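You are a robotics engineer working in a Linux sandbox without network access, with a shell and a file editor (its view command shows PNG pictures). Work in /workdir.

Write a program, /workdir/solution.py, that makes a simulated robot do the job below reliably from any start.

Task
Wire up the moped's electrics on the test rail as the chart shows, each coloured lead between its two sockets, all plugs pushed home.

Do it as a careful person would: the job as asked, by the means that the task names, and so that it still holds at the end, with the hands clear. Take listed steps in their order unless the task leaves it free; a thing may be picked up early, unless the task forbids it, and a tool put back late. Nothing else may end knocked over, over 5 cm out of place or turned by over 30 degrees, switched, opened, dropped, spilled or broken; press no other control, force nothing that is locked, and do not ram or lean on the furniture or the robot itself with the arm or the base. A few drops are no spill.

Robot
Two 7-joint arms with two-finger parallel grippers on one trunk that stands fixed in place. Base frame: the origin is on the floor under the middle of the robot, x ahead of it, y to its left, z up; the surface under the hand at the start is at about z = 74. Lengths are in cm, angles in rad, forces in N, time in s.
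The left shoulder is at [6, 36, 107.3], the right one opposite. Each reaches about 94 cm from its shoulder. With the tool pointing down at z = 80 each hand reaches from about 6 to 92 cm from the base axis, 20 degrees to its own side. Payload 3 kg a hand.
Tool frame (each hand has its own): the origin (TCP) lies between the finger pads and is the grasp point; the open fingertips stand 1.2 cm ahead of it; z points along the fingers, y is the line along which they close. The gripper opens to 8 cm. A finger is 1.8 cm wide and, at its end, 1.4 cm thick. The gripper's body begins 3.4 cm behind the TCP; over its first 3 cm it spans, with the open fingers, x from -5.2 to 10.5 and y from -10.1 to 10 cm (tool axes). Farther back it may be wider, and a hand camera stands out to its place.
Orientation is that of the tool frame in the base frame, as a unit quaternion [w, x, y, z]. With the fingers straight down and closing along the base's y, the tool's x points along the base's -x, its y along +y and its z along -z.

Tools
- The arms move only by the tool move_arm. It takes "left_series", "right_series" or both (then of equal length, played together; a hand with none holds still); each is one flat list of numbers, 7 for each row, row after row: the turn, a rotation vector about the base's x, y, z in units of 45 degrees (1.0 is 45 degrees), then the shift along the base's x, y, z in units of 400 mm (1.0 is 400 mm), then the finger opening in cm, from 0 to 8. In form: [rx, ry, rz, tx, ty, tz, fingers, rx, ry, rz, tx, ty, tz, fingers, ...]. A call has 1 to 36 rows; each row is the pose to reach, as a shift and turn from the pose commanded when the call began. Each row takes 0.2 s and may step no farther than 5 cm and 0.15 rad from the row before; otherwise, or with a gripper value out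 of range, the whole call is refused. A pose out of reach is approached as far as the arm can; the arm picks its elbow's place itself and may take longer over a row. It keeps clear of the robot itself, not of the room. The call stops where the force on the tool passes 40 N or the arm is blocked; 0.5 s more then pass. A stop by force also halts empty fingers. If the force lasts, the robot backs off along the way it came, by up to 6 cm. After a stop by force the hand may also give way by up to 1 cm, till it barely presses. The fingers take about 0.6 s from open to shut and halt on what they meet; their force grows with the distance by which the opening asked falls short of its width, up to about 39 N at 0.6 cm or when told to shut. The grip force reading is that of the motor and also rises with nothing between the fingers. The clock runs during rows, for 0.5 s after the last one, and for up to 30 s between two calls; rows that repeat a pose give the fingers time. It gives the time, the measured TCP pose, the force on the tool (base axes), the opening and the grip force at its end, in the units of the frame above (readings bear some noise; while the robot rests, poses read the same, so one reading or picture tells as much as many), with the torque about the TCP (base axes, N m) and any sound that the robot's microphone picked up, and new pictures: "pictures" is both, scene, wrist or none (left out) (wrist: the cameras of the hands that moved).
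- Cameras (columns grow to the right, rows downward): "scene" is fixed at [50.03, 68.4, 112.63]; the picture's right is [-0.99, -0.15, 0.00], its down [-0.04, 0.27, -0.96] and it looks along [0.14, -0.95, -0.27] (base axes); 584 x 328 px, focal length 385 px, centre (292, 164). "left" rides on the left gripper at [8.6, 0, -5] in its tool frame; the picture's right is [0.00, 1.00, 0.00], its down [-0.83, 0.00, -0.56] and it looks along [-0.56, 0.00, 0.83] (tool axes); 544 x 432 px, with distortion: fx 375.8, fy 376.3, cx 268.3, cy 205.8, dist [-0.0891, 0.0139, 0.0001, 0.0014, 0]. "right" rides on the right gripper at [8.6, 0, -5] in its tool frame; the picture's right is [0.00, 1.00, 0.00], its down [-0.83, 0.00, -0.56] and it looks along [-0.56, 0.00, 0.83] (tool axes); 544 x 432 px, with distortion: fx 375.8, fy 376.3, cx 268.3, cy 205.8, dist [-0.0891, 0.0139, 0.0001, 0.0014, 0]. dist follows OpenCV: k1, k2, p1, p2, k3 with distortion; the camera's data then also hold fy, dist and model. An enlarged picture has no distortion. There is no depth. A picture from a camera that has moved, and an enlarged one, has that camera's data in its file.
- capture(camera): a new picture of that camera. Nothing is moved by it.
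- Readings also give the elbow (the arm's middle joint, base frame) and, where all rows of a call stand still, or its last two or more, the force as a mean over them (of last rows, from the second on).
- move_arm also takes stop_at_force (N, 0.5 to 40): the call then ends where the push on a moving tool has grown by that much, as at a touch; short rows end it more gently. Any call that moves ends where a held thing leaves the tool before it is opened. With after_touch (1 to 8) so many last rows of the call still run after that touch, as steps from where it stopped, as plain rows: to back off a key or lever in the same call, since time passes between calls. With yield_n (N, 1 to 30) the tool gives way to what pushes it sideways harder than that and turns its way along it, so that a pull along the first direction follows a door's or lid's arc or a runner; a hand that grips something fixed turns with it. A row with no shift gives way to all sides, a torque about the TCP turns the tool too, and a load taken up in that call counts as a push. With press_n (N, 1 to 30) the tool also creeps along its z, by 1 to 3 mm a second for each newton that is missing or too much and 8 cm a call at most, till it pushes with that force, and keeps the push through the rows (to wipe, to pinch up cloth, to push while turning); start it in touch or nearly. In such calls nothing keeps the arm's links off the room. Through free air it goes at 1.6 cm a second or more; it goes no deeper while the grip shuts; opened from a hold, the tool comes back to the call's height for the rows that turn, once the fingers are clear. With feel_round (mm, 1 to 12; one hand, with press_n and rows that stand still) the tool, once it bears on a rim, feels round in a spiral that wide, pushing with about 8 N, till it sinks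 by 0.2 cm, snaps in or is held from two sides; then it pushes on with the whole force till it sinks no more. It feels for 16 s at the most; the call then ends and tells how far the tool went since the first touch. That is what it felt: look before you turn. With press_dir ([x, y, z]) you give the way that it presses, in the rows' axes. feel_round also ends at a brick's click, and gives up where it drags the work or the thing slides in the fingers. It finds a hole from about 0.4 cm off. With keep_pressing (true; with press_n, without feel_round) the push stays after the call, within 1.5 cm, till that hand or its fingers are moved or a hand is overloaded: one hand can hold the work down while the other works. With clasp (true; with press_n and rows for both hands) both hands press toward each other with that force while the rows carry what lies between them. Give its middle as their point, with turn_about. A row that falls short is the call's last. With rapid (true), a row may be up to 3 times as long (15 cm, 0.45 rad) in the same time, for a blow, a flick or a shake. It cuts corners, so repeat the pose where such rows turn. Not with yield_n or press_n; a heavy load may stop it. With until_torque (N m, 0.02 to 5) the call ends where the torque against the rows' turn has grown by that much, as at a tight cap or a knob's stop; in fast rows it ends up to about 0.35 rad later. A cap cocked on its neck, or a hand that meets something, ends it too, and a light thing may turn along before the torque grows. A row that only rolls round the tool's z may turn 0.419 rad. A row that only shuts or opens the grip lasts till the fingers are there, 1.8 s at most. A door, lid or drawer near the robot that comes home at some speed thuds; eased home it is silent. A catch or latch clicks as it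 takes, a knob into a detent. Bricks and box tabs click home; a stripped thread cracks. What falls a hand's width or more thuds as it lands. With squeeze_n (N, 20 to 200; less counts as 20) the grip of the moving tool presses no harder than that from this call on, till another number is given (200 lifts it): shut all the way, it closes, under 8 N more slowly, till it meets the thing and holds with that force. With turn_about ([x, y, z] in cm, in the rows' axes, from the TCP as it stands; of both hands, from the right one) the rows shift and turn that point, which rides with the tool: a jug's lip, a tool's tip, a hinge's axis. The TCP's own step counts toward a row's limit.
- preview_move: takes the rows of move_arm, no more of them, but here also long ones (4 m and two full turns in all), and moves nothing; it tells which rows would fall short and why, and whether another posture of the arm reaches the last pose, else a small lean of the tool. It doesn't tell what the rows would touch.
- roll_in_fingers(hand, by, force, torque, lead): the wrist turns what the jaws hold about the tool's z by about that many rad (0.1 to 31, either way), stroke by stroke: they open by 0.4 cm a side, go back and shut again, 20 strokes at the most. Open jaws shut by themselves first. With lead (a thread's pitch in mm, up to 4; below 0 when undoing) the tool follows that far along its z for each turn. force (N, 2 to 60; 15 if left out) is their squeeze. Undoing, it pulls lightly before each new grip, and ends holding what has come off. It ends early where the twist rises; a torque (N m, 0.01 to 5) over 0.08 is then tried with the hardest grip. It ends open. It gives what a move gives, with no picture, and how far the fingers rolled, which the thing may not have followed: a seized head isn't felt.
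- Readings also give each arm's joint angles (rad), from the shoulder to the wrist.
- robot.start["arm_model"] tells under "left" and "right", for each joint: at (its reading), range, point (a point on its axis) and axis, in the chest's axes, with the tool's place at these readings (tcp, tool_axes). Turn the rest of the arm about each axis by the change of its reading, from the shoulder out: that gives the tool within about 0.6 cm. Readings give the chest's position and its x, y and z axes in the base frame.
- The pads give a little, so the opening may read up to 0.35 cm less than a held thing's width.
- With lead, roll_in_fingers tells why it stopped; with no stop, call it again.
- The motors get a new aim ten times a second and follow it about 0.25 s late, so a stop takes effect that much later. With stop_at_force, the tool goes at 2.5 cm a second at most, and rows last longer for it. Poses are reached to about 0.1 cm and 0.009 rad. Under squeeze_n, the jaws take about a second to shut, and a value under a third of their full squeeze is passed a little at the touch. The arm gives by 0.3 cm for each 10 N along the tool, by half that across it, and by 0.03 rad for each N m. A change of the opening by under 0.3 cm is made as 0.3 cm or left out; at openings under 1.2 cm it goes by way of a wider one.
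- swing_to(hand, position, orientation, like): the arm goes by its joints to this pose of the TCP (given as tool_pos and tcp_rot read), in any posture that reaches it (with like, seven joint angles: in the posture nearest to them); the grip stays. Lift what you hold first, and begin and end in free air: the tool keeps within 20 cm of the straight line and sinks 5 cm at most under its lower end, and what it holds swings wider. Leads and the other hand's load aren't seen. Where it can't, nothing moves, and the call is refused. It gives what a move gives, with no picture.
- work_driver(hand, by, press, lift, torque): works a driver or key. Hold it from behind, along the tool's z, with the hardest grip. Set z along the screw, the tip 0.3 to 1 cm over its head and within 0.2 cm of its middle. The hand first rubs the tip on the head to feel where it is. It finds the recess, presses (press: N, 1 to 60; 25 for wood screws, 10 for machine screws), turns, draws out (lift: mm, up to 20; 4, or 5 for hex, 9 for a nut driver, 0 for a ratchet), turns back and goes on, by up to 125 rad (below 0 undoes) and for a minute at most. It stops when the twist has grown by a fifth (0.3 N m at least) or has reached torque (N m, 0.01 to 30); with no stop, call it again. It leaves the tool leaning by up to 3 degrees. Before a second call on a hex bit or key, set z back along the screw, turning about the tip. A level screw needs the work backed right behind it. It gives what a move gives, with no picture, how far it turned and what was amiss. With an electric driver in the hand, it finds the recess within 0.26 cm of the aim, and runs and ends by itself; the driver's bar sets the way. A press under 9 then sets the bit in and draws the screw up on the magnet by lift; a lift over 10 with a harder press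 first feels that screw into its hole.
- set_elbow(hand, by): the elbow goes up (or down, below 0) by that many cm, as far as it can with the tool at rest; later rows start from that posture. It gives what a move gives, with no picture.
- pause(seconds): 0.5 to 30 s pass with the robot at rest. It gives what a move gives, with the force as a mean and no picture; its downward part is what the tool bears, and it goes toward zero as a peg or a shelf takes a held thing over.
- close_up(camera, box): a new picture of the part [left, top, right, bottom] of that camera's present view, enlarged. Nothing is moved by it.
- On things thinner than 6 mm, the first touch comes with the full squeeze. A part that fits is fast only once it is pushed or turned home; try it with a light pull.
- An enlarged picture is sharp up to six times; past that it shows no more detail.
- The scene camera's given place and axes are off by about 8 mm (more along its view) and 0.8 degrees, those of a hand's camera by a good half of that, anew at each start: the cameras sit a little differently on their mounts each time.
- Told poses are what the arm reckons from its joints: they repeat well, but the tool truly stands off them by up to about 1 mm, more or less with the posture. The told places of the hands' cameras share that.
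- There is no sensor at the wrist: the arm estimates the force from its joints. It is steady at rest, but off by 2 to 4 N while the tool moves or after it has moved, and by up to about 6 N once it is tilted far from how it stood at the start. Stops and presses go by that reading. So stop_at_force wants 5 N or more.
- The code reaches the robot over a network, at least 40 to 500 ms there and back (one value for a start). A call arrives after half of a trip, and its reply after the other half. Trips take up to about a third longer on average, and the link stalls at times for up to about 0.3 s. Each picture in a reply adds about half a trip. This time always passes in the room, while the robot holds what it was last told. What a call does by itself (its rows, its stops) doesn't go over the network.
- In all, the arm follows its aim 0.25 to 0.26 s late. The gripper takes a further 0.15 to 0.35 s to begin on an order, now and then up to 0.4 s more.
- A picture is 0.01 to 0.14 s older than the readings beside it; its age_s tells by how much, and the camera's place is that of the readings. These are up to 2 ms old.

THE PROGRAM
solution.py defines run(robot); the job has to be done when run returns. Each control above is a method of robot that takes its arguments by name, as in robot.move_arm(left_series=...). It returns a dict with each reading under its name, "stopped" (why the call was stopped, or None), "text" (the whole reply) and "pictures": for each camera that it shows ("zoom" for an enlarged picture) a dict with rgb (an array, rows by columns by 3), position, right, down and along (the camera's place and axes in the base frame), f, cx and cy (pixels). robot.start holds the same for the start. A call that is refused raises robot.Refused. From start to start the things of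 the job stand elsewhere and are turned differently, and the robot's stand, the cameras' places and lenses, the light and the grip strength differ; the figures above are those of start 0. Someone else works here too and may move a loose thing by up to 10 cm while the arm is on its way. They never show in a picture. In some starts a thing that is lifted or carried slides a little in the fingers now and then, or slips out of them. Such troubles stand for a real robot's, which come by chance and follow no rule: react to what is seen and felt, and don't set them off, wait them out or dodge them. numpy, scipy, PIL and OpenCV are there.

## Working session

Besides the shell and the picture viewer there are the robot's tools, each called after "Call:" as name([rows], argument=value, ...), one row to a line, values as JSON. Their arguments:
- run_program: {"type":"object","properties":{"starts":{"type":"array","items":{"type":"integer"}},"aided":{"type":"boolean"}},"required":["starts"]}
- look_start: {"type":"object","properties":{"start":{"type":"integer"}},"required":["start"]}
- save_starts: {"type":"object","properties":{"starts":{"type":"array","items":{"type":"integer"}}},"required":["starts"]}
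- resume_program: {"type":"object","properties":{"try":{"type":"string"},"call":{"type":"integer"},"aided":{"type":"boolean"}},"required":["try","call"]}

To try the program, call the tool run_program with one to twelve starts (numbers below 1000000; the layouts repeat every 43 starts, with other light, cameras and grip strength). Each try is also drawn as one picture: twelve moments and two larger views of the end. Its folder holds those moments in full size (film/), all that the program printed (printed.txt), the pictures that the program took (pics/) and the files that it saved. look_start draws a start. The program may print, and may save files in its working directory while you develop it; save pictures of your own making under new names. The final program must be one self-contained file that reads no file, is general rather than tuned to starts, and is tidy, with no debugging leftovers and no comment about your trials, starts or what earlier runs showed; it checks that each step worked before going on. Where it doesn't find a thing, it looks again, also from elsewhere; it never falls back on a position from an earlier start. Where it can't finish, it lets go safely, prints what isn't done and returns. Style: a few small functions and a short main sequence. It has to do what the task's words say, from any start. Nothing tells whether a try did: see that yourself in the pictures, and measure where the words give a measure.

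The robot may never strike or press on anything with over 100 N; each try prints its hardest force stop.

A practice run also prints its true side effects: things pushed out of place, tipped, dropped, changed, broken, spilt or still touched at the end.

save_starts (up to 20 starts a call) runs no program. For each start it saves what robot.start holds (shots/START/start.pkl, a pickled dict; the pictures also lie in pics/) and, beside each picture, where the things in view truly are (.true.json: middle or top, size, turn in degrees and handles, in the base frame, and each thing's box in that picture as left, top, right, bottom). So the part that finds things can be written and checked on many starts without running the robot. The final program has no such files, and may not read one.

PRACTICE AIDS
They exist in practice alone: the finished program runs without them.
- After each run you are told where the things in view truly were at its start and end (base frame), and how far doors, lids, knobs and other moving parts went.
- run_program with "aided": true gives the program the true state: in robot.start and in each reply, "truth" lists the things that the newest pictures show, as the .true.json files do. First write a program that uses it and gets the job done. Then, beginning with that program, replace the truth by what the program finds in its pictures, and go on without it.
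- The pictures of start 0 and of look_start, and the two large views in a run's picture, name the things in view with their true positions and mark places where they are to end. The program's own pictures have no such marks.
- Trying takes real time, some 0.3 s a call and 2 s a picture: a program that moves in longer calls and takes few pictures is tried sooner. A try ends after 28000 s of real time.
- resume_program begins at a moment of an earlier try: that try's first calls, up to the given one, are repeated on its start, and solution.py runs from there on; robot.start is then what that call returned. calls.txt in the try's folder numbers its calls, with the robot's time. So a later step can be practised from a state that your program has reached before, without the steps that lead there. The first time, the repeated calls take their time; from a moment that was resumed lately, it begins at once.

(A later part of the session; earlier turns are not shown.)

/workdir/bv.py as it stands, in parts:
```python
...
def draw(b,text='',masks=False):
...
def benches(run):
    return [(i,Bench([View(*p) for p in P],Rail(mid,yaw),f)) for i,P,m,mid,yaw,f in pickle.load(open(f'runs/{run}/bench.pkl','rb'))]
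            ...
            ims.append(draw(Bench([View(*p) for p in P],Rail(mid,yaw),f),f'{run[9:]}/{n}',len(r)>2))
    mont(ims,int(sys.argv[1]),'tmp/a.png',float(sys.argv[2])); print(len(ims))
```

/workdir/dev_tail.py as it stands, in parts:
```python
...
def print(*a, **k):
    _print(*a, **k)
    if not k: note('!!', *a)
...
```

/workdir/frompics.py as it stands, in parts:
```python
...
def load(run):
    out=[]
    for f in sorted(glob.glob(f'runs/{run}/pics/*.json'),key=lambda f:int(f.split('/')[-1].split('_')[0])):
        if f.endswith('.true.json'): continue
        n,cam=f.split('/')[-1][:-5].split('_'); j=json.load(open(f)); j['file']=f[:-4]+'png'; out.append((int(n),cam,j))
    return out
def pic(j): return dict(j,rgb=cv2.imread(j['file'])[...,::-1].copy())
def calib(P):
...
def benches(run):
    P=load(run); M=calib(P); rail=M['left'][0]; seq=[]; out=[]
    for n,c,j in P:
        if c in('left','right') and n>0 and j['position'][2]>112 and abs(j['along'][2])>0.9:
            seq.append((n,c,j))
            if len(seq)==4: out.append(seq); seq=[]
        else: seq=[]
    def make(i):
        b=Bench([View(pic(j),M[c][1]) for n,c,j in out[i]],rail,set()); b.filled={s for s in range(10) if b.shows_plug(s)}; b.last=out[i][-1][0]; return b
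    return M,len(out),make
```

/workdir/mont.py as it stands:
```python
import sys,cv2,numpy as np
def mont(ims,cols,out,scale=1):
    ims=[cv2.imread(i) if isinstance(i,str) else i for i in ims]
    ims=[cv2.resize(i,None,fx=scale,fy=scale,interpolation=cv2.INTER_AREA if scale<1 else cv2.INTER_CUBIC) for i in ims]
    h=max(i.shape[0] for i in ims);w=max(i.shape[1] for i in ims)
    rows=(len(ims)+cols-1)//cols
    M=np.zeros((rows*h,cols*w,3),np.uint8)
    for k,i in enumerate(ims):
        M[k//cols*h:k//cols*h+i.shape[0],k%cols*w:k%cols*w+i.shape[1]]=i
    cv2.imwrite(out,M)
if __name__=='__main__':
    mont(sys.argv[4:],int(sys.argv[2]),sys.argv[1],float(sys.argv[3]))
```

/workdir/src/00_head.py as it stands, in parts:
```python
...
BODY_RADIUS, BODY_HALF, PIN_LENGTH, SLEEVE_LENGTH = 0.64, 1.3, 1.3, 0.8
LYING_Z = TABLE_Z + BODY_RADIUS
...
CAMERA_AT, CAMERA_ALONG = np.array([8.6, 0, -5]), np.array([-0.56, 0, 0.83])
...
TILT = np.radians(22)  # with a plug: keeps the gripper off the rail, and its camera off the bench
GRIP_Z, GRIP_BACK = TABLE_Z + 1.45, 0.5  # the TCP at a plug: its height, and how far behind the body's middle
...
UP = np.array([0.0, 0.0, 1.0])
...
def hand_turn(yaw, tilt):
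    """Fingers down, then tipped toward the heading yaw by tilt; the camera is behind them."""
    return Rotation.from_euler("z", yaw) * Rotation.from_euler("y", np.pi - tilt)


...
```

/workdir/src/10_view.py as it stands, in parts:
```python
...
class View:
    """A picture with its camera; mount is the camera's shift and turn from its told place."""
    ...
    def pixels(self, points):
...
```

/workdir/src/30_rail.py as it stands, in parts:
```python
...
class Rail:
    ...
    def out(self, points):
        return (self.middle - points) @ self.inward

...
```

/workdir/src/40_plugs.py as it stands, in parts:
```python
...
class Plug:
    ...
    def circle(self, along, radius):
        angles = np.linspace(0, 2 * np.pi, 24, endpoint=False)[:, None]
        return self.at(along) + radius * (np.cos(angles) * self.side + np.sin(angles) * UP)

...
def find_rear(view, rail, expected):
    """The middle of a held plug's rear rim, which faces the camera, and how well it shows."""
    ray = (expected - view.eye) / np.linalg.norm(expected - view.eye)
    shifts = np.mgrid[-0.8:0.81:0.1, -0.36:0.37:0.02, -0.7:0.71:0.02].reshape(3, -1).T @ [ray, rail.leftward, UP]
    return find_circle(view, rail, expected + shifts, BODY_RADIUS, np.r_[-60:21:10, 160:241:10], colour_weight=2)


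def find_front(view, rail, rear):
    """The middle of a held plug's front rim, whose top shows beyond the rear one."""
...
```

View /workdir/tmp/endsheet.png

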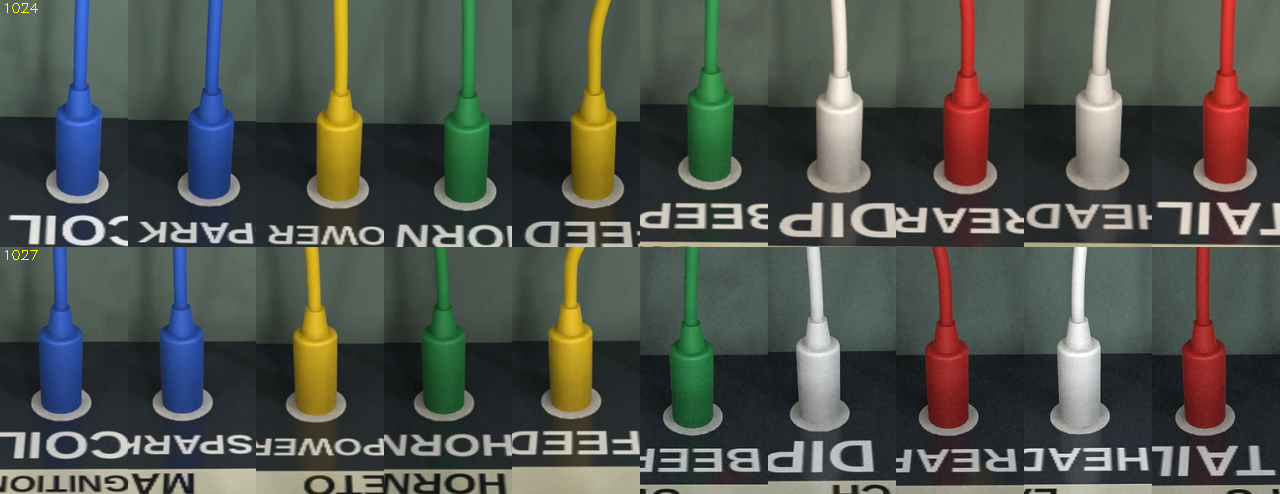

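Call:
run_program(starts=[1033,1034,1035,1036,1037,1038,1039,1040,1041,1042,1051,1058])

```text
start 1033: the program ran to its end; ended at 640 s after 436 calls; force stops 0; side effects: none; picture: runs/032_start1033/film.png
truly, at the start (base frame, cm): blue lead middle [61.0, 22.3, 74.3]; blue plug middle [72.1, 22.6, 74.6], turned -101.0 degrees; blue plug middle [71.2, 17.9, 74.6], turned -101.0 degrees; yellow lead middle [55.8, -8.8, 74.3]; yellow plug middle [66.8, -10.0, 74.6], turned -106.0 degrees; yellow plug middle [65.2, -14.5, 74.6], turned -110.0 degrees; green lead middle [60.8, 4.2, 74.3]; green plug middle [68.6, 12.2, 74.6], turned -56.0 degrees; green plug middle [71.2, 8.1, 74.6], turned -58.0 degrees; white lead middle [58.9, -24.8, 74.3]; white plug middle [69.1, -20.5, 74.6], turned -79.0 degrees; white plug middle [70.0, -25.2, 74.6], turned -79.0 degrees; red lead middle [59.8, -1.5, 74.4]; red plug middle [70.9, -1.2, 74.6], turned -97.0 degrees; red plug middle [69.9, -5.1, 74.6], turned -97.0 degrees
truly, at the end (base frame, cm): blue lead middle [63.0, 21.7, 76.1]; blue plug middle [73.4, 18.2, 78.0], turned -90.0 degrees; yellow lead middle [63.0, 8.0, 76.1]; yellow plug middle [73.4, 13.0, 78.0], turned -90.0 degrees; green lead middle [63.0, 2.7, 76.1]; green plug middle [73.4, 7.8, 78.0], turned -90.0 degrees; white lead middle [63.0, -12.9, 76.0]; white plug middle [73.4, -7.8, 78.0], turned -90.0 degrees; white plug middle [73.5, -18.2, 78.0], turned -90.0 degrees; red lead middle [63.1, -18.5, 76.0]; red plug middle [73.4, -13.0, 78.0], turned -90.0 degrees; red plug middle [73.5, -23.4, 78.0], turned -90.0 degrees; new bush middle [54.5, 48.0, 75.2], turned -90.0 degrees; new bush middle [60.5, 48.0, 75.2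], turned -90.0 degrees; cracked bush middle [67.5, 49.0, 75.2], turned -90.0 degrees; axle nut middle [74.5, 49.0, 74.6], turned -90.0 degrees
All ten plugs are home.

start 1034: the program ran to its end; ended at 1362 s after 835 calls; force stops 1, the hardest at 40 N; side effects: none; picture: runs/032_start1034/film.png
truly, at the start (base frame, cm): blue lead middle [54.3, 24.2, 74.3]; blue plug middle [65.2, 26.3, 74.6], turned -91.0 degrees; blue plug middle [65.1, 21.5, 74.6], turned -91.0 degrees; yellow lead middle [55.7, -15.7, 74.5]; yellow plug middle [64.5, -8.9, 74.6], turned -64.0 degrees; yellow plug middle [66.4, -13.3, 74.6], turned -65.0 degrees; green lead middle [51.9, 2.3, 74.3]; green plug middle [60.1, 9.8, 74.6], turned -60.0 degrees; green plug middle [62.5, 5.6, 74.6], turned -60.0 degrees; white lead middle [53.6, -17.6, 74.4]; white plug middle [65.1, -19.2, 74.7], turned -107.0 degrees; white plug middle [62.5, -23.4, 74.6], turned -108.0 degrees; red lead middle [60.8, -10.6, 74.3]; red plug middle [69.8, -4.2, 74.6], turned -67.0 degrees; red plug middle [71.7, -8.7, 74.6], turned -68.0 degrees; wiring chart middle [89.2, 7.3, 95.8], turned -90.0 degrees
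truly, at the end (base frame, cm): blue lead middle [62.9, 20.5, 76.1]; blue plug middle [73.4, 23.4, 78.0], turned -90.0 degrees; blue plug middle [73.4, 18.2, 78.0], turned -90.0 degrees; yellow lead middle [63.1, 7.7, 75.9]; yellow plug middle [73.4, 13.0, 78.0], turned -90.0 degrees; yellow plug middle [73.4, 2.6, 78.0], turned -90.0 degrees; green lead middle [63.0, 2.5, 76.1]; green plug middle [73.4, 7.8, 78.0], turned -90.0 degrees; green plug middle [73.4, -2.6, 78.0], turned -90.0 degrees; white lead middle [65.9, -14.7, 76.8]; white plug middle [73.4, -7.8, 78.0], turned 90.0 degrees; white plug middle [73.5, -18.2, 78.0], turned 90.0 degrees; red lead middle [63.2, -18.9, 76.0]; red plug middle [73.5, -13.0, 78.0], turned -90.0 degrees; red plug middle [73.4, -23.4, 78.0], turned -90.0 degrees; new bush middle [54.5, 48.0, 75.2], turned -90.0 degrees
Setback: the white plug is not where it was
Setback: the white plug is not where it was
Setback: the right hand did not get to its place (it fell short)
Setback: the white lead is not where it was
All ten plugs are home.

start 1035: the program ran to its end; ended at 1086 s after 657 calls; force stops 0; side effects: none; picture: runs/032_start1035/film.png
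truly, at the start (base frame, cm): blue lead middle [61.2, 20.2, 74.4]; blue plug middle [71.3, 24.8, 74.6], turned -78.0 degrees; blue plug middle [72.2, 20.2, 74.6], turned -79.0 degrees; yellow lead middle [54.4, -5.8, 74.4]; yellow plug middle [65.3, -8.3, 74.6], turned -110.0 degrees; yellow plug middle [63.2, -12.0, 74.6], turned -117.0 degrees; green lead middle [57.0, 14.6, 74.4]; green plug middle [67.8, 12.9, 74.6], turned -109.0 degrees; green plug middle [66.3, 8.6, 74.6], turned -112.0 degrees; white lead middle [53.7, -18.2, 74.3]; white plug middle [64.4, -20.9, 74.6], turned -117.0 degrees; white plug middle [62.3, -25.2, 74.6], turned -117.0 degrees; red lead middle [61.1, -7.7, 74.3]; red plug middle [72.1, -8.1, 74.6], turned -106.0 degrees; red plug middle [70.9, -12.8, 74.6], turned -105.0 degrees; wiring chart middle [91.1, 0.3, 95.8], turned -88.0 degrees
truly, at the end (base frame, cm): blue lead middle [63.1, 19.3, 75.9]; blue plug middle [73.4, 23.4, 78.0], turned -90.0 degrees; blue plug middle [73.4, 18.2, 78.0], turned -90.0 degrees; yellow lead middle [65.4, 7.7, 76.9]; yellow plug middle [73.4, 2.6, 78.0], turned 90.0 degrees; yellow plug middle [73.4, 13.0, 78.0], turned 90.0 degrees; green lead middle [63.1, 2.9, 75.9]; green plug middle [73.4, 7.8, 78.0], turned -90.0 degrees; green plug middle [73.4, -2.6, 78.0], turned -90.0 degrees; white lead middle [63.0, -12.8, 75.9]; white plug middle [73.4, -7.8, 78.0], turned -90.0 degrees; white plug middle [73.3, -18.2, 78.0], turned -90.0 degrees; red lead middle [64.3, -17.6, 76.3]; red plug middle [73.4, -23.4, 78.0], turned -90.0 degrees; red plug middle [73.4, -13.0, 77.9], turned -90.0 degrees; new bush middle [54.5, 48.0, 75.2], turned -90.0 degrees
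All ten plugs are home.

start 1036: the program ran to its end; ended at 609 s after 433 calls; force stops 0; side effects: none; picture: runs/032_start1036/film.png
truly, at the start (base frame, cm): blue lead middle [56.3, 23.2, 74.3]; blue plug middle [66.5, 27.3, 74.6], turned -81.0 degrees; blue plug middle [67.3, 22.6, 74.6], turned -81.0 degrees; yellow lead middle [60.0, -7.4, 74.3]; yellow plug middle [71.0, -6.8, 74.6], turned -100.0 degrees; yellow plug middle [70.2, -11.6, 74.6], turned -99.0 degrees; green lead middle [49.8, 5.0, 74.4]; green plug middle [60.8, 4.8, 74.7], turned -104.0 degrees; green plug middle [59.8, 0.1, 74.6], turned -104.0 degrees; white lead middle [53.3, -19.9, 74.3]; white plug middle [64.3, -21.0, 74.6], turned -108.0 degrees; white plug middle [62.8, -25.6, 74.6], turned -108.0 degrees; red lead middle [59.7, 4.7, 74.3]; red plug middle [70.5, 6.9, 74.6], turned -91.0 degrees; red plug middle [70.4, 2.1, 74.6], turned -91.0 degrees; new bush middle [60.5, 48.0, 75.2], turned -90.0 degrees
truly, at the end (base frame, cm): blue lead middle [62.9, 20.5, 76.1]; blue plug middle [73.4, 23.4, 78.0], turned -90.0 degrees; blue plug middle [73.4, 18.2, 78.0], turned -90.0 degrees; yellow lead middle [63.1, 8.5, 76.0]; yellow plug middle [73.4, 13.0, 78.0], turned -90.0 degrees; yellow plug middle [73.4, 2.6, 78.0], turned -90.0 degrees; green lead middle [63.1, 2.4, 76.0]; green plug middle [73.4, 7.8, 78.0], turned -90.0 degrees; green plug middle [73.4, -2.6, 78.0], turned -90.0 degrees; white lead middle [63.0, -13.1, 76.1]; white plug middle [73.4, -7.8, 78.0], turned -90.0 degrees; white plug middle [73.4, -18.2, 78.0], turned -90.0 degrees; red lead middle [63.0, -18.3, 76.1]; red plug middle [73.4, -13.0, 78.0], turned -90.0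 degrees; red plug middle [73.4, -23.4, 78.0], turned -90.0 degrees; new bush middle [54.5, 48.0, 75.2], turned -90.0 degrees
All ten plugs are home.

start 1037: the program ran to its end; ended at 2943 s after 1675 calls; force stops 1, the hardest at 40 N; side effects: none; picture: runs/032_start1037/film.png
truly, at the start (base frame, cm): blue lead middle [66.2, 28.8, 74.3]; blue plug middle [76.8, 32.1, 74.6], turned -85.0 degrees; blue plug middle [77.1, 27.4, 74.6], turned -85.0 degrees; yellow lead middle [60.5, -9.1, 74.3]; yellow plug middle [70.1, -4.2, 74.6], turned -75.0 degrees; yellow plug middle [71.8, -8.7, 74.6], turned -75.0 degrees; green lead middle [62.8, 21.2, 74.3]; green plug middle [73.5, 18.4, 74.6], turned -117.0 degrees; green plug middle [71.2, 14.1, 74.6], turned -117.0 degrees; white lead middle [60.2, -17.6, 74.3]; white plug middle [71.3, -16.3, 74.6], turned -95.0 degrees; white plug middle [70.6, -21.0, 74.6], turned -98.0 degrees; red lead middle [61.3, 3.5, 74.3]; red plug middle [72.2, 5.3, 74.6], turned -94.0 degrees; red plug middle [71.9, 0.5, 74.6], turned -94.0 degrees; wiring chart middle [96.7, 2.8, 95.8], turned -82.0 degrees
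truly, at the end (base frame, cm): blue lead middle [65.7, 27.3, 76.2]; blue plug middle [78.4, 28.4, 78.0], turned 90.0 degrees; blue plug middle [59.6, 29.3, 74.7], turned 104.0 degrees; yellow lead middle [68.3, 13.6, 76.1]; yellow plug middle [78.4, 18.0, 78.0], turned -90.0 degrees; yellow plug middle [78.4, 7.6, 78.0], turned -90.0 degrees; green lead middle [47.7, -8.1, 75.2]; green plug middle [48.5, 2.3, 74.9], turned -174.0 degrees; green plug middle [47.1, 0.3, 74.7], turned -132.0 degrees; white lead middle [68.0, -7.9, 76.1]; white plug middle [78.4, -2.8, 78.0], turned -90.0 degrees; white plug middle [78.5, -13.2, 78.0], turned -90.0 degrees; red lead middle [68.1, -13.5, 76.1]; red plug middle [78.4, -8.0, 78.0], turned -90.0 degrees; red plug middle [78.5, -18.4, 78.0], turned -90.0 degrees; new bush middle [59.5, 53.0, 75.2], turned -90.0 degrees
ck: the blue plug is not where it was
Setback: the blue plug is not where it was
Setback: the green lead is not where it was
Setback: the green plug is not where it was
Setback: the green plug is not where it was
Setback: the fingers came down on something
Setback: the fingers came down on something
Setback: the blue lead is not where it was
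Setback: the blue plug is not where it was
Setback: the blue plug is not where it was
Setback: the fingers shut to 0.00 cm, which is not what they came for
Setback: the blue plug is not where it was
Setback: the green plug is not where it was
Setback: the fingers came down on something
Setback: the fingers came down on something
Setback: the blue plug is not where it was
Setback: the lead was caught or slipped away as it was lifted
Setback: the blue plug is not where it was
Setback: the blue plug is not where it was
Setback: the green plug is not where it was
Setback: the fingers came down on something
Setback: the green lead is not where it was
Setback: the green plug is not where it was
Setback: the green plug is not where it was
Setback: the blue plug is not where it was
Setback: the blue plug is not where it was
Setback: the blue lead is not where it was
Setback: the blue plug is not where it was
Setback: the blue plug is not where it was
Setback: the fingers came down on something
Setback: the green plug is not where it was
Setback: the green plug is not where it was
Setback: the fingers came down on something
Setback: the left hand did not get to its place (stopped in row 2 (left hand): the force on the tool changed by as much as was asked; the commanded pose now lies on the row's line, as far along as the tool got)
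Setback: the blue plug is not where it was
Setback: the blue plug is not where it was
Setback: the left hand did not get to its place (stopped in row 1 (left hand): the force on the tool changed by as much as was asked; the commanded pose now lies on the row's line, as far along as the tool got)
Setback: the blue plug is not where it was
Setback: the fingers came down on something
Setback: the fingers shut to 0.00 cm, which is not what they came for
Setback: the fingers came down on something
Setback: the fingers came down on something
Setback: the blue plug is not where it was
Setback: the blue plug is not where it was
Setback: the blue plug is not where it was
Setback: the green plug is not where it was
Setback: the green plug is not where it was
Not done: no plug was seen home in SPARK, HORN, BEEP

start 1038: the program ran to its end; ended at 745 s after 490 calls; force stops 2, the hardest at 43 N; side effects: none; picture: runs/032_start1038/film.png
truly, at the start (base frame, cm): blue lead middle [64.2, 26.1, 74.3]; blue plug middle [75.3, 25.5, 74.6], turned -105.0 degrees; blue plug middle [74.0, 20.9, 74.6], turned -105.0 degrees; yellow lead middle [63.3, -11.4, 74.3]; yellow plug middle [74.3, -10.4, 74.6], turned -97.0 degrees; yellow plug middle [73.7, -15.1, 74.6], turned -97.0 degrees; green lead middle [57.3, 13.6, 74.3]; green plug middle [68.3, 12.0, 74.6], turned -111.0 degrees; green plug middle [66.5, 7.5, 74.6], turned -111.0 degrees; white lead middle [54.8, -23.7, 74.3]; white plug middle [64.5, -18.4, 74.6], turned -74.0 degrees; white plug middle [65.8, -23.0, 74.6], turned -74.0 degrees; red lead middle [66.1, 14.6, 74.4]; red plug middle [77.0, 12.7, 74.6], turned -112.0 degrees; red plug middle [75.2, 8.3, 74.6], turned -112.0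 degrees; new bush middle [59.5, 48.0, 75.2], turned -90.0 degrees
truly, at the end (base frame, cm): blue lead middle [67.9, 20.6, 76.1]; blue plug middle [78.4, 23.4, 78.0], turned -90.0 degrees; blue plug middle [78.4, 18.2, 78.0], turned -90.0 degrees; yellow lead middle [68.0, 8.0, 76.1]; yellow plug middle [78.4, 13.0, 78.0], turned -90.0 degrees; yellow plug middle [78.4, 2.6, 78.0], turned -90.0 degrees; green lead middle [68.1, 2.6, 76.0]; green plug middle [78.4, 7.8, 78.0], turned -90.0 degrees; green plug middle [78.4, -2.6, 78.0], turned -90.0 degrees; white lead middle [68.0, -12.7, 76.0]; white plug middle [78.5, -7.8, 78.0], turned -90.0 degrees; white plug middle [78.3, -18.2, 78.0], turned -90.0 degrees; red lead middle [68.1, -17.8, 77.3]; red plug middle [78.5, -13.0, 78.0], turned -90.0 degrees; red plug middle [78.4, -23.4, 78.0], turned 90.0 degrees; new bush middle [59.5, 48.0, 75.2], turned -90.0 degrees
Setback: the fingers came down on something
All ten plugs are home.

start 1039: the program ran to its end; ended at 1214 s after 784 calls; force stops 3, the hardest at 50 N; side effects: none; picture: runs/032_start1039/film.png
truly, at the start (base frame, cm): blue lead middle [51.6, 29.1, 74.3]; blue plug middle [62.2, 32.3, 74.6], turned -86.0 degrees; blue plug middle [62.6, 27.5, 74.6], turned -86.0 degrees; yellow lead middle [56.6, 3.2, 74.3]; yellow plug middle [67.6, 2.7, 74.6], turned -105.0 degrees; yellow plug middle [66.3, -1.9, 74.6], turned -105.0 degrees; green lead middle [58.3, 22.2, 74.3]; green plug middle [69.2, 24.0, 74.6], turned -94.0 degrees; green plug middle [68.9, 19.2, 74.6], turned -94.0 degrees; white lead middle [58.1, -18.0, 74.3]; white plug middle [67.7, -12.6, 74.6], turned -73.0 degrees; white plug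 middle [69.1, -17.2, 74.6], turned -73.0 degrees; red lead middle [55.4, 13.8, 74.3]; red plug middle [66.3, 15.0, 74.6], turned -96.0 degrees; red plug middle [65.8, 10.2, 74.6], turned -96.0 degrees; new bush middle [60.5, 58.0, 75.2], turned -90.0 degrees
truly, at the end (base frame, cm): blue lead middle [65.4, 28.2, 76.3]; blue plug middle [73.4, 33.4, 78.0], turned -89.0 degrees; blue plug middle [73.4, 28.2, 78.0], turned -90.0 degrees; yellow lead middle [63.1, 18.4, 76.0]; yellow plug middle [73.4, 23.0, 78.0], turned -90.0 degrees; yellow plug middle [73.4, 12.6, 78.0], turned -90.0 degrees; green lead middle [63.0, 12.6, 76.0]; green plug middle [73.4, 17.8, 78.0], turned -90.0 degrees; green plug middle [73.4, 7.4, 78.0], turned -90.0 degrees; white lead middle [63.0, -3.1, 76.1]; white plug middle [73.4, 2.2, 78.0], turned -90.0 degrees; white plug middle [73.4, -8.2, 78.0], turned -90.0 degrees; red lead middle [63.0, -8.3, 76.1]; red plug middle [73.4, -3.0, 78.0], turned -90.0 degrees; red plug middle [73.4, -13.4, 78.0], turned -90.0 degrees; new bush middle [54.5, 58.0, 75.2], turned -90.0 degrees
Setback: the blue plug is not in SPARK
Setback: the fingers came down on something
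Setback: the left hand did not get to its place (stopped in row 11 (left hand): the force on the tool passed its limit at 47 N (the readings are from after the stop); the commanded pose is now the measured one)
Setback: the blue plug is not where it was
Setback: the blue plug is not where it was
Setback: the fingers shut to 0.00 cm, which is not what they came for
Setback: the fingers shut to 0.00 cm, which is not what they came for
Setback: the fingers came down on something
Setback: the fingers came down on something
All ten plugs are home.

start 1040: the program ran to its end; ended at 718 s after 475 calls; force stops 2, the hardest at 42 N; side effects: none; picture: runs/032_start1040/film.png
truly, at the start (base frame, cm): blue lead middle [54.2, 29.6, 74.3]; blue plug middle [64.7, 26.1, 74.6], turned -120.0 degrees; blue plug middle [62.3, 22.0, 74.6], turned -120.0 degrees; yellow lead middle [56.5, -12.1, 74.3]; yellow plug middle [65.2, -5.4, 74.6], turned -65.0 degrees; yellow plug middle [67.2, -9.8, 74.6], turned -65.0 degrees; green lead middle [51.3, 10.9, 74.3]; green plug middle [61.3, 15.6, 74.6], turned -77.0 degrees; green plug middle [62.3, 10.9, 74.6], turned -77.0 degrees; white lead middle [58.9, -19.6, 74.3]; white plug middle [69.0, -15.1, 74.6], turned -79.0 degrees; white plug middle [70.0, -19.8, 74.6], turned -79.0 degrees; red lead middle [59.2, 5.2, 74.3]; red plug middle [70.1, 7.0, 74.6], turned -93.0 degrees; red plug middle [69.8, 2.2, 74.6], turned -93.0 degrees; wiring chart middle [93.0, -7.1, 95.8], turned -95.0 degrees
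truly, at the end (base frame, cm): blue lead middle [62.9, 26.2, 76.1]; blue plug middle [73.4, 28.4, 78.0], turned -90.0 degrees; blue plug middle [73.4, 23.2, 78.0], turned -90.0 degrees; yellow lead middle [63.0, 13.0, 76.4]; yellow plug middle [73.4, 18.0, 78.0], turned -90.0 degrees; yellow plug middle [73.4, 7.6, 78.0], turned -90.0 degrees; green lead middle [63.1, 7.6, 76.1]; green plug middle [73.4, 12.8, 78.0], turned 90.0 degrees; green plug middle [73.4, 2.4, 78.0], turned -91.0 degrees; white lead middle [63.0, -7.9, 76.1]; white plug middle [73.4, -2.8, 78.0], turned -90.0 degrees; white plug middle [73.4, -13.2, 78.0], turned -90.0 degrees; red lead middle [63.1, -13.6, 76.1]; red plug middle [73.5, -8.0, 78.0], turned -90.0 degrees; red plug middle [73.5, -18.4, 78.0], turned -90.0 degrees; new bush middle [54.5, 53.0, 75.2], turned -90.0 degrees
Setback: the fingers shut to 1.01 cm, which is not what they came for
All ten plugs are home.

start 1041: the program ran to its end; ended at 662 s after 461 calls; force stops 0; side effects: none; picture: runs/032_start1041/film.png
truly, at the start (base frame, cm): blue lead middle [53.2, 21.0, 74.3]; blue plug middle [64.3, 21.8, 74.6], turned -99.0 degrees; blue plug middle [63.6, 17.0, 74.6], turned -99.0 degrees; yellow lead middle [58.7, -14.4, 74.3]; yellow plug middle [68.3, -9.0, 74.6], turned -74.0 degrees; yellow plug middle [69.7, -13.6, 74.6], turned -73.0 degrees; green lead middle [60.2, 10.8, 74.3]; green plug middle [71.2, 10.7, 74.6], turned -103.0 degrees; green plug middle [70.1, 6.0, 74.6], turned -103.0 degrees; white lead middle [55.8, -18.2, 74.4]; white plug middle [66.2, -21.4, 74.6], turned -116.0 degrees; white plug middle [63.9, -26.1, 74.6], turned -123.0 degrees; red lead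 middle [58.3, 1.1, 74.3]; red plug middle [69.3, 1.9, 74.6], turned -98.0 degrees; red plug middle [68.6, -2.8, 74.6], turned -98.0 degrees; new bush middle [60.5, 48.0, 75.2], turned -90.0 degrees
truly, at the end (base frame, cm): blue lead middle [63.0, 21.8, 76.1]; blue plug middle [73.4, 23.4, 78.0], turned -90.0 degrees; blue plug middle [73.4, 18.2, 78.0], turned -90.0 degrees; yellow lead middle [63.0, 7.9, 76.1]; yellow plug middle [73.4, 13.0, 78.0], turned -90.0 degrees; yellow plug middle [73.4, 2.6, 78.0], turned -90.0 degrees; green lead middle [63.0, 2.7, 76.1]; green plug middle [73.4, 7.8, 78.0], turned -90.0 degrees; green plug middle [73.4, -2.6, 78.0], turned -90.0 degrees; white lead middle [63.1, -12.2, 76.0]; white plug middle [73.4, -7.8, 78.0], turned -90.0 degrees; white plug middle [73.4, -18.2, 78.0], turned -90.0 degrees; red lead middle [63.1, -18.7, 76.0]; red plug middle [73.4, -13.0, 78.0], turned -90.0 degrees; red plug middle [73.4, -23.4, 78.0], turned -90.0 degrees; new bush middle [54.5, 48.0, 75.2], turned -90.0 degrees
All ten plugs are home.

start 1042: the program ran to its end; ended at 924 s after 513 calls; force stops 1, the hardest at 40 N; side effects: none; picture: runs/032_start1042/film.png
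truly, at the start (base frame, cm): blue lead middle [60.1, 23.2, 74.3]; blue plug middle [71.1, 24.2, 74.6], turned -97.0 degrees; blue plug middle [70.5, 19.5, 74.6], turned -97.0 degrees; yellow lead middle [54.1, -7.6, 74.3]; yellow plug middle [65.0, -9.4, 74.6], turned -112.0 degrees; yellow plug middle [63.2, -13.9, 74.6], turned -112.0 degrees; green lead middle [60.2, 6.4, 74.4]; green plug middle [68.8, 13.2, 74.6], turned -64.0 degrees; green plug middle [70.9, 8.9, 74.6], turned -65.0 degrees; white lead middle [60.6, -27.0, 74.3]; white plug middle [70.2, -21.5, 74.6], turned -73.0 degrees; white plug middle [71.7, -26.1, 74.6], turned -73.0 degrees; red lead middle [57.9, 1.3, 74.3]; red plug middle [68.4, 4.4, 74.7], turned -86.0 degrees; red plug middle [68.8, -0.4, 74.6], turned -86.0 degrees
truly, at the end (base frame, cm): blue lead middle [62.9, 20.5, 76.2]; blue plug middle [73.4, 23.4, 78.0], turned -90.0 degrees; blue plug middle [73.4, 18.2, 78.0], turned -90.0 degrees; yellow lead middle [63.1, 8.6, 76.0]; yellow plug middle [73.4, 13.0, 78.0], turned -90.0 degrees; yellow plug middle [73.4, 2.6, 78.0], turned -90.0 degrees; green lead middle [63.2, 3.8, 76.3]; green plug middle [73.4, 7.8, 78.0], turned -90.0 degrees; green plug middle [73.4, -2.6, 78.0], turned -90.0 degrees; white lead middle [63.1, -12.8, 76.0]; white plug middle [73.4, -7.8, 78.0], turned -90.0 degrees; white plug middle [73.4, -18.2, 78.0], turned -90.0 degrees; red lead middle [63.1, -18.6, 76.0]; red plug middle [73.4, -13.0, 78.0], turned -90.0 degrees; red plug middle [73.4, -23.4, 78.0], turned -90.0 degrees; new bush middle [54.5, 48.0, 75.2], turned -90.0 degrees
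All ten plugs are home.

start 1051: the program ran to its end; ended at 653 s after 455 calls; force stops 0; side effects: none; picture: runs/032_start1051/film.png
truly, at the start (base frame, cm): blue lead middle [58.1, 12.6, 74.3]; blue plug middle [68.8, 15.5, 74.6], turned -88.0 degrees; blue plug middle [69.0, 10.7, 74.6], turned -88.0 degrees; yellow lead middle [61.2, -23.2, 74.5]; yellow plug middle [71.0, -18.0, 74.6], turned -74.0 degrees; yellow plug middle [72.1, -22.6, 74.6], turned -76.0 degrees; green lead middle [57.5, 3.8, 74.3]; green plug middle [68.5, 2.7, 74.6], turned -108.0 degrees; green plug middle [67.0, -1.9, 74.6], turned -108.0 degrees; white lead middle [56.4, -30.1, 74.4]; white plug middle [67.1, -31.7, 74.6], turned -111.0 degrees; white plug middle [65.9, -36.1, 74.6], turned -111.0 degrees; red lead middle [54.4, -11.9, 74.3]; red plug middle [65.0, -8.7, 74.6], turned -86.0 degrees; red plug middle [65.3, -13.4, 74.6], turned -86.0 degrees; new bush middle [60.5, 38.0, 75.2], turned -90.0 degrees
truly, at the end (base frame, cm): blue lead middle [62.9, 10.5, 76.1]; blue plug middle [73.4, 13.4, 78.0], turned -90.0 degrees; blue plug middle [73.4, 8.2, 78.0], turned -90.0 degrees; yellow lead middle [63.3, -2.6, 75.8]; yellow plug middle [73.4, 3.0, 78.0], turned -90.0 degrees; yellow plug middle [73.5, -7.4, 78.0], turned -90.0 degrees; green lead middle [63.1, -7.9, 76.0]; green plug middle [73.4, -2.2, 78.0], turned -90.0 degrees; green plug middle [73.5, -12.6, 78.0], turned -90.0 degrees; white lead middle [63.1, -23.1, 76.1]; white plug middle [73.5, -17.8, 78.0], turned -90.0 degrees; white plug middle [73.5, -28.2, 78.0], turned -90.0 degrees; red lead middle [63.1, -28.9, 76.1]; red plug middle [73.5, -23.0, 78.0],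 turned -90.0 degrees; red plug middle [73.5, -33.4, 78.0], turned -90.0 degrees; new bush middle [54.5, 44.0, 75.2], turned -90.0 degrees
All ten plugs are home.

start 1058: the program ran to its end; ended at 673 s after 477 calls; force stops 1, the hardest at 40 N; side effects: none; picture: runs/032_start1058/film.png
truly, at the start (base frame, cm): blue lead middle [61.2, 20.9, 74.3]; blue plug middle [70.7, 26.5, 74.6], turned -71.0 degrees; blue plug middle [72.2, 22.0, 74.6], turned -71.0 degrees; yellow lead middle [54.6, -5.7, 74.3]; yellow plug middle [65.3, -3.2, 74.6], turned -89.0 degrees; yellow plug middle [65.4, -8.0, 74.6], turned -89.0 degrees; green lead middle [52.3, 14.1, 74.3]; green plug middle [63.4, 15.5, 74.6], turned -93.0 degrees; green plug middle [62.8, 10.8, 74.6], turned -95.0 degrees; white lead middle [59.6, -19.7, 74.3]; white plug middle [69.7, -15.3, 74.6], turned -79.0 degrees; white plug middle [70.7, -20.0, 74.6], turned -79.0 degrees; red lead middle [59.3, 11.0, 74.4]; red plug middle [69.7, 14.6, 74.6], turned -83.0 degrees; red plug middle [70.3, 9.9, 74.6], turned -83.0 degrees; new bush middle [54.5, 53.0, 75.2], turned -90.0 degrees
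truly, at the end (base frame, cm): blue lead middle [63.0, 26.8, 76.1]; blue plug middle [73.4, 28.4, 78.0], turned -90.0 degrees; blue plug middle [73.4, 23.2, 78.0], turned -90.0 degrees; yellow lead middle [63.0, 13.0, 76.2]; yellow plug middle [73.4, 18.0, 78.0], turned -90.0 degrees; yellow plug middle [73.4, 7.6, 78.0], turned -90.0 degrees; green lead middle [63.1, 8.1, 76.0]; green plug middle [73.4, 12.8, 78.0], turned -90.0 degrees; green plug middle [73.4, 2.4, 78.0], turned -90.0 degrees; white lead middle [63.0, -7.9, 76.0]; white plug middle [73.4, -2.8, 78.0], turned -90.0 degrees; white plug middle [73.5, -13.2, 78.0], turned -90.0 degrees; red lead middle [63.1, -13.7, 76.0]; red plug middle [73.5, -8.0, 78.0], turned -90.0 degrees; red plug middle [73.4, -18.4, 78.0], turned -90.0 degrees; new bush middle [54.5, 53.0, 75.2], turned -90.0 degrees
All ten plugs are home.
```

```bash
cd /workdir && md5sum solution.py && cat > bp.py <<'E'
"""bp.py run cols scale x0 x1 steps...: bench plans from a try's pics"""
import sys
from frompics import *
from bv import draw
from mont import mont
run,cols,scale,x0,x1,*steps=sys.argv[1:]
M,n,make=benches(run); print(n); ims=[]
for i in [k for s in steps for k in (range(*map(int,s.split(':'))) if ':' in s else [int(s)]) if k<n]:
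    im=np.ascontiguousarray(draw(make(i),'')[:,int(x0):int(x1)]); cv2.putText(im,str(i),(3,im.shape[0]-6),0,1,(255,255,255),2); im[:,-2:]=0; ims.append(im)
mont(ims,int(cols),'tmp/a.png',float(scale))
E
cut -c10-60 runs/032_start1037/printed.txt | head -12; python3 bp.py 032_start1037 5 0.5 30 540 0:25
```

```text
f6cbb9ea02d24852c5bb2b3bf9af1f72  solution.py
the green plug sits badly in the fingers
the green plug sits badly in the fingers
the green plug sits badly in the fingers
the green plug sits badly in the fingers
the blue plug sits badly in the fingers
the blue plug sits badly in the fingers
the blue plug sits badly in the fingers
the left hand did not get to its place (stopped in 
the blue plug is not where it was
the blue plug is not where it was
the left hand did not get to its place (stopped in 
the yellow plug sits badly in the fingers
80
```

View /workdir/tmp/a.png

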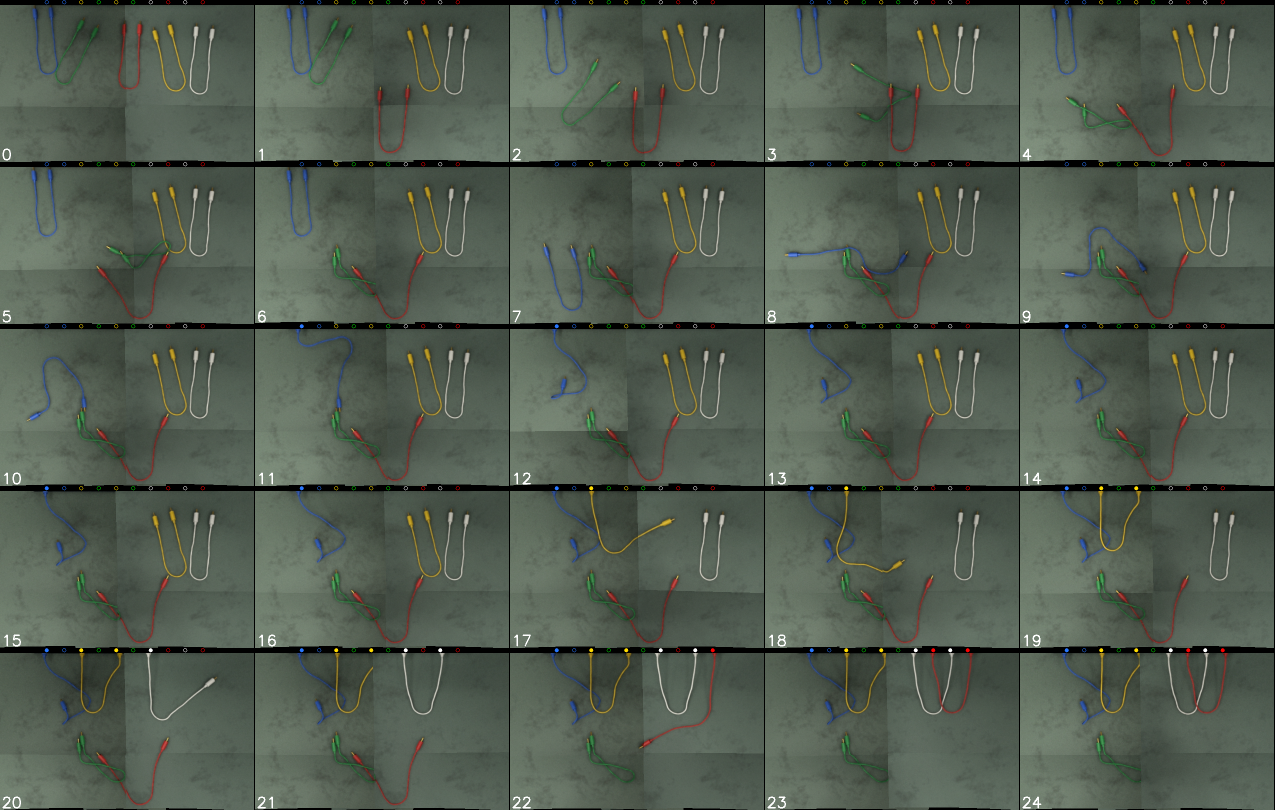

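```bash
cd /workdir && cat > sp.py <<'E'
"""sights of a try, from its pics"""
import sys
from frompics import *
from mont import mont
np.set_printoptions(precision=2,suppress=True)
def sights(run):
    P=load(run); M=calib(P); side=None; out=[]; pend=None
    for n,c,j in P:
        if c in('left','right'): side=c
        if c=='zoom' and j['position'][2]<84:
            if pend and 0.7<pend[1]['position'][2]-j['position'][2]<1.1 and n-pend[0]<=3: out.append((pend[0],side,pend[1],j)); pend=None
            else: pend=(n,j)
    for n,side,a,b in out:
        rail,mount=M[side]; turn=hand_turn(rail.yaw,TILT)
        yield n,side,rail,[(View(pic(j),mount),np.array(j['position'])-turn.apply(CAMERA_AT)) for j in (a,b)]
def judge(rail,V):
    usual=(GRIP_BACK-BODY_HALF)*rail.inward+(LYING_Z-GRIP_Z)*UP; (v1,p1),(v2,p2)=V
    rear,match=find_rear(v1,rail,p1+usual); tr=rear-p1; tf=find_front(v2,rail,p2+tr)-p2
    pitch=np.degrees(np.arcsin((tf-tr)[2]/2.6)); dz=(tf+tr)[2]/2-usual[2]
    return tr,tf,match,pitch,dz,tr-usual,(match<0.7 or pitch>6 or dz<-0.55)
def ring(im,v,rail,c,col):
    a=np.linspace(0,2*np.pi,30)[:,None]
    for p in v.pixels(c+BODY_RADIUS*(np.cos(a)*rail.leftward+np.sin(a)*UP)): cv2.circle(im,tuple(int(x) for x in p),1,col,-1)
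if __name__=='__main__':
    ims=[]
    for n,side,rail,V in sights(sys.argv[1]):
        tr,tf,match,pitch,dz,off,bad=judge(rail,V); print(n,side,f"match {match:.2f} pitch {pitch:.1f} dz {dz:.2f}",off,'BAD'*int(bad))
        if len(ims)<int(sys.argv[2]):
            for (v,p),t in zip(V,(tr,tf)):
                im=np.ascontiguousarray((255*(v.rgb[...,::-1]/255)**0.6).astype(np.uint8)); ring(im,v,rail,p+t,(255,0,255)); h,w=im.shape[:2]
                im=np.ascontiguousarray(im[:,w//4:3*w//4]); cv2.putText(im,f"{n}{' BAD'*int(bad)}",(3,30),0,1,(255,255,255),2); ims.append(im)
    mont(ims,8,'tmp/a.png',160/ims[0].shape[1])
E
python3 sp.py 032_start1037 24; python3 -c "
from frompics import *
print({k:(v[0].middle.round(2),round(v[0].yaw,4),v[1].round(3)) for k,v in calib(load('032_start1037')).items()})"
```

```text
89 left match 0.53 pitch 2.8 dz -0.62 [ 0.79  0.11 -0.68] BAD
128 left match 0.45 pitch 0.0 dz -0.18 [ 0.69 -0.01 -0.18] BAD
190 left match 0.89 pitch 0.0 dz -0.77 [ 0.59  0.08 -0.77] BAD
225 left match 0.53 pitch 0.0 dz 0.51 [-0.2   0.05  0.51] BAD
284 left match 0.60 pitch 1.7 dz -0.46 [ 0.79  0.17 -0.5 ] BAD
319 left match 0.63 pitch 0.3 dz -0.49 [ 0.79  0.07 -0.5 ] BAD
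376 left match 0.97 pitch 2.3 dz -0.59 [ 0.79  0.11 -0.64] BAD
414 left match 0.86 pitch 7.5 dz -0.27 [ 0.39  0.14 -0.44] BAD
519 left match 0.76 pitch 2.3 dz -0.51 [ 0.79  0.15 -0.56] 
553 left match 0.69 pitch 0.0 dz -0.02 [ 0.3   0.09 -0.02] BAD
585 left match 0.77 pitch 0.5 dz -0.44 [ 0.49  0.12 -0.45] 
620 right match 0.99 pitch 0.0 dz 0.03 [-0.19  0.12  0.03] 
654 right match 0.98 pitch -0.3 dz -0.00 [-0.1   0.14  0.  ] 
687 right match 1.00 pitch -1.0 dz 0.02 [-0.19  0.12  0.05] 
721 right match 1.00 pitch -1.0 dz 0.04 [0.   0.12 0.06] 
{'left': (array([79.45,  5.07, 77.69]), np.float64(0.0016), array([-0.353, -0.821,  0.231, -0.005,  0.003,  0.   ])), 'right': (array([79.46,  5.06, 78.04]), np.float64(-0.0005), array([-0.148, -0.006,  0.214,  0.007, -0.008,  0.003]))}
```

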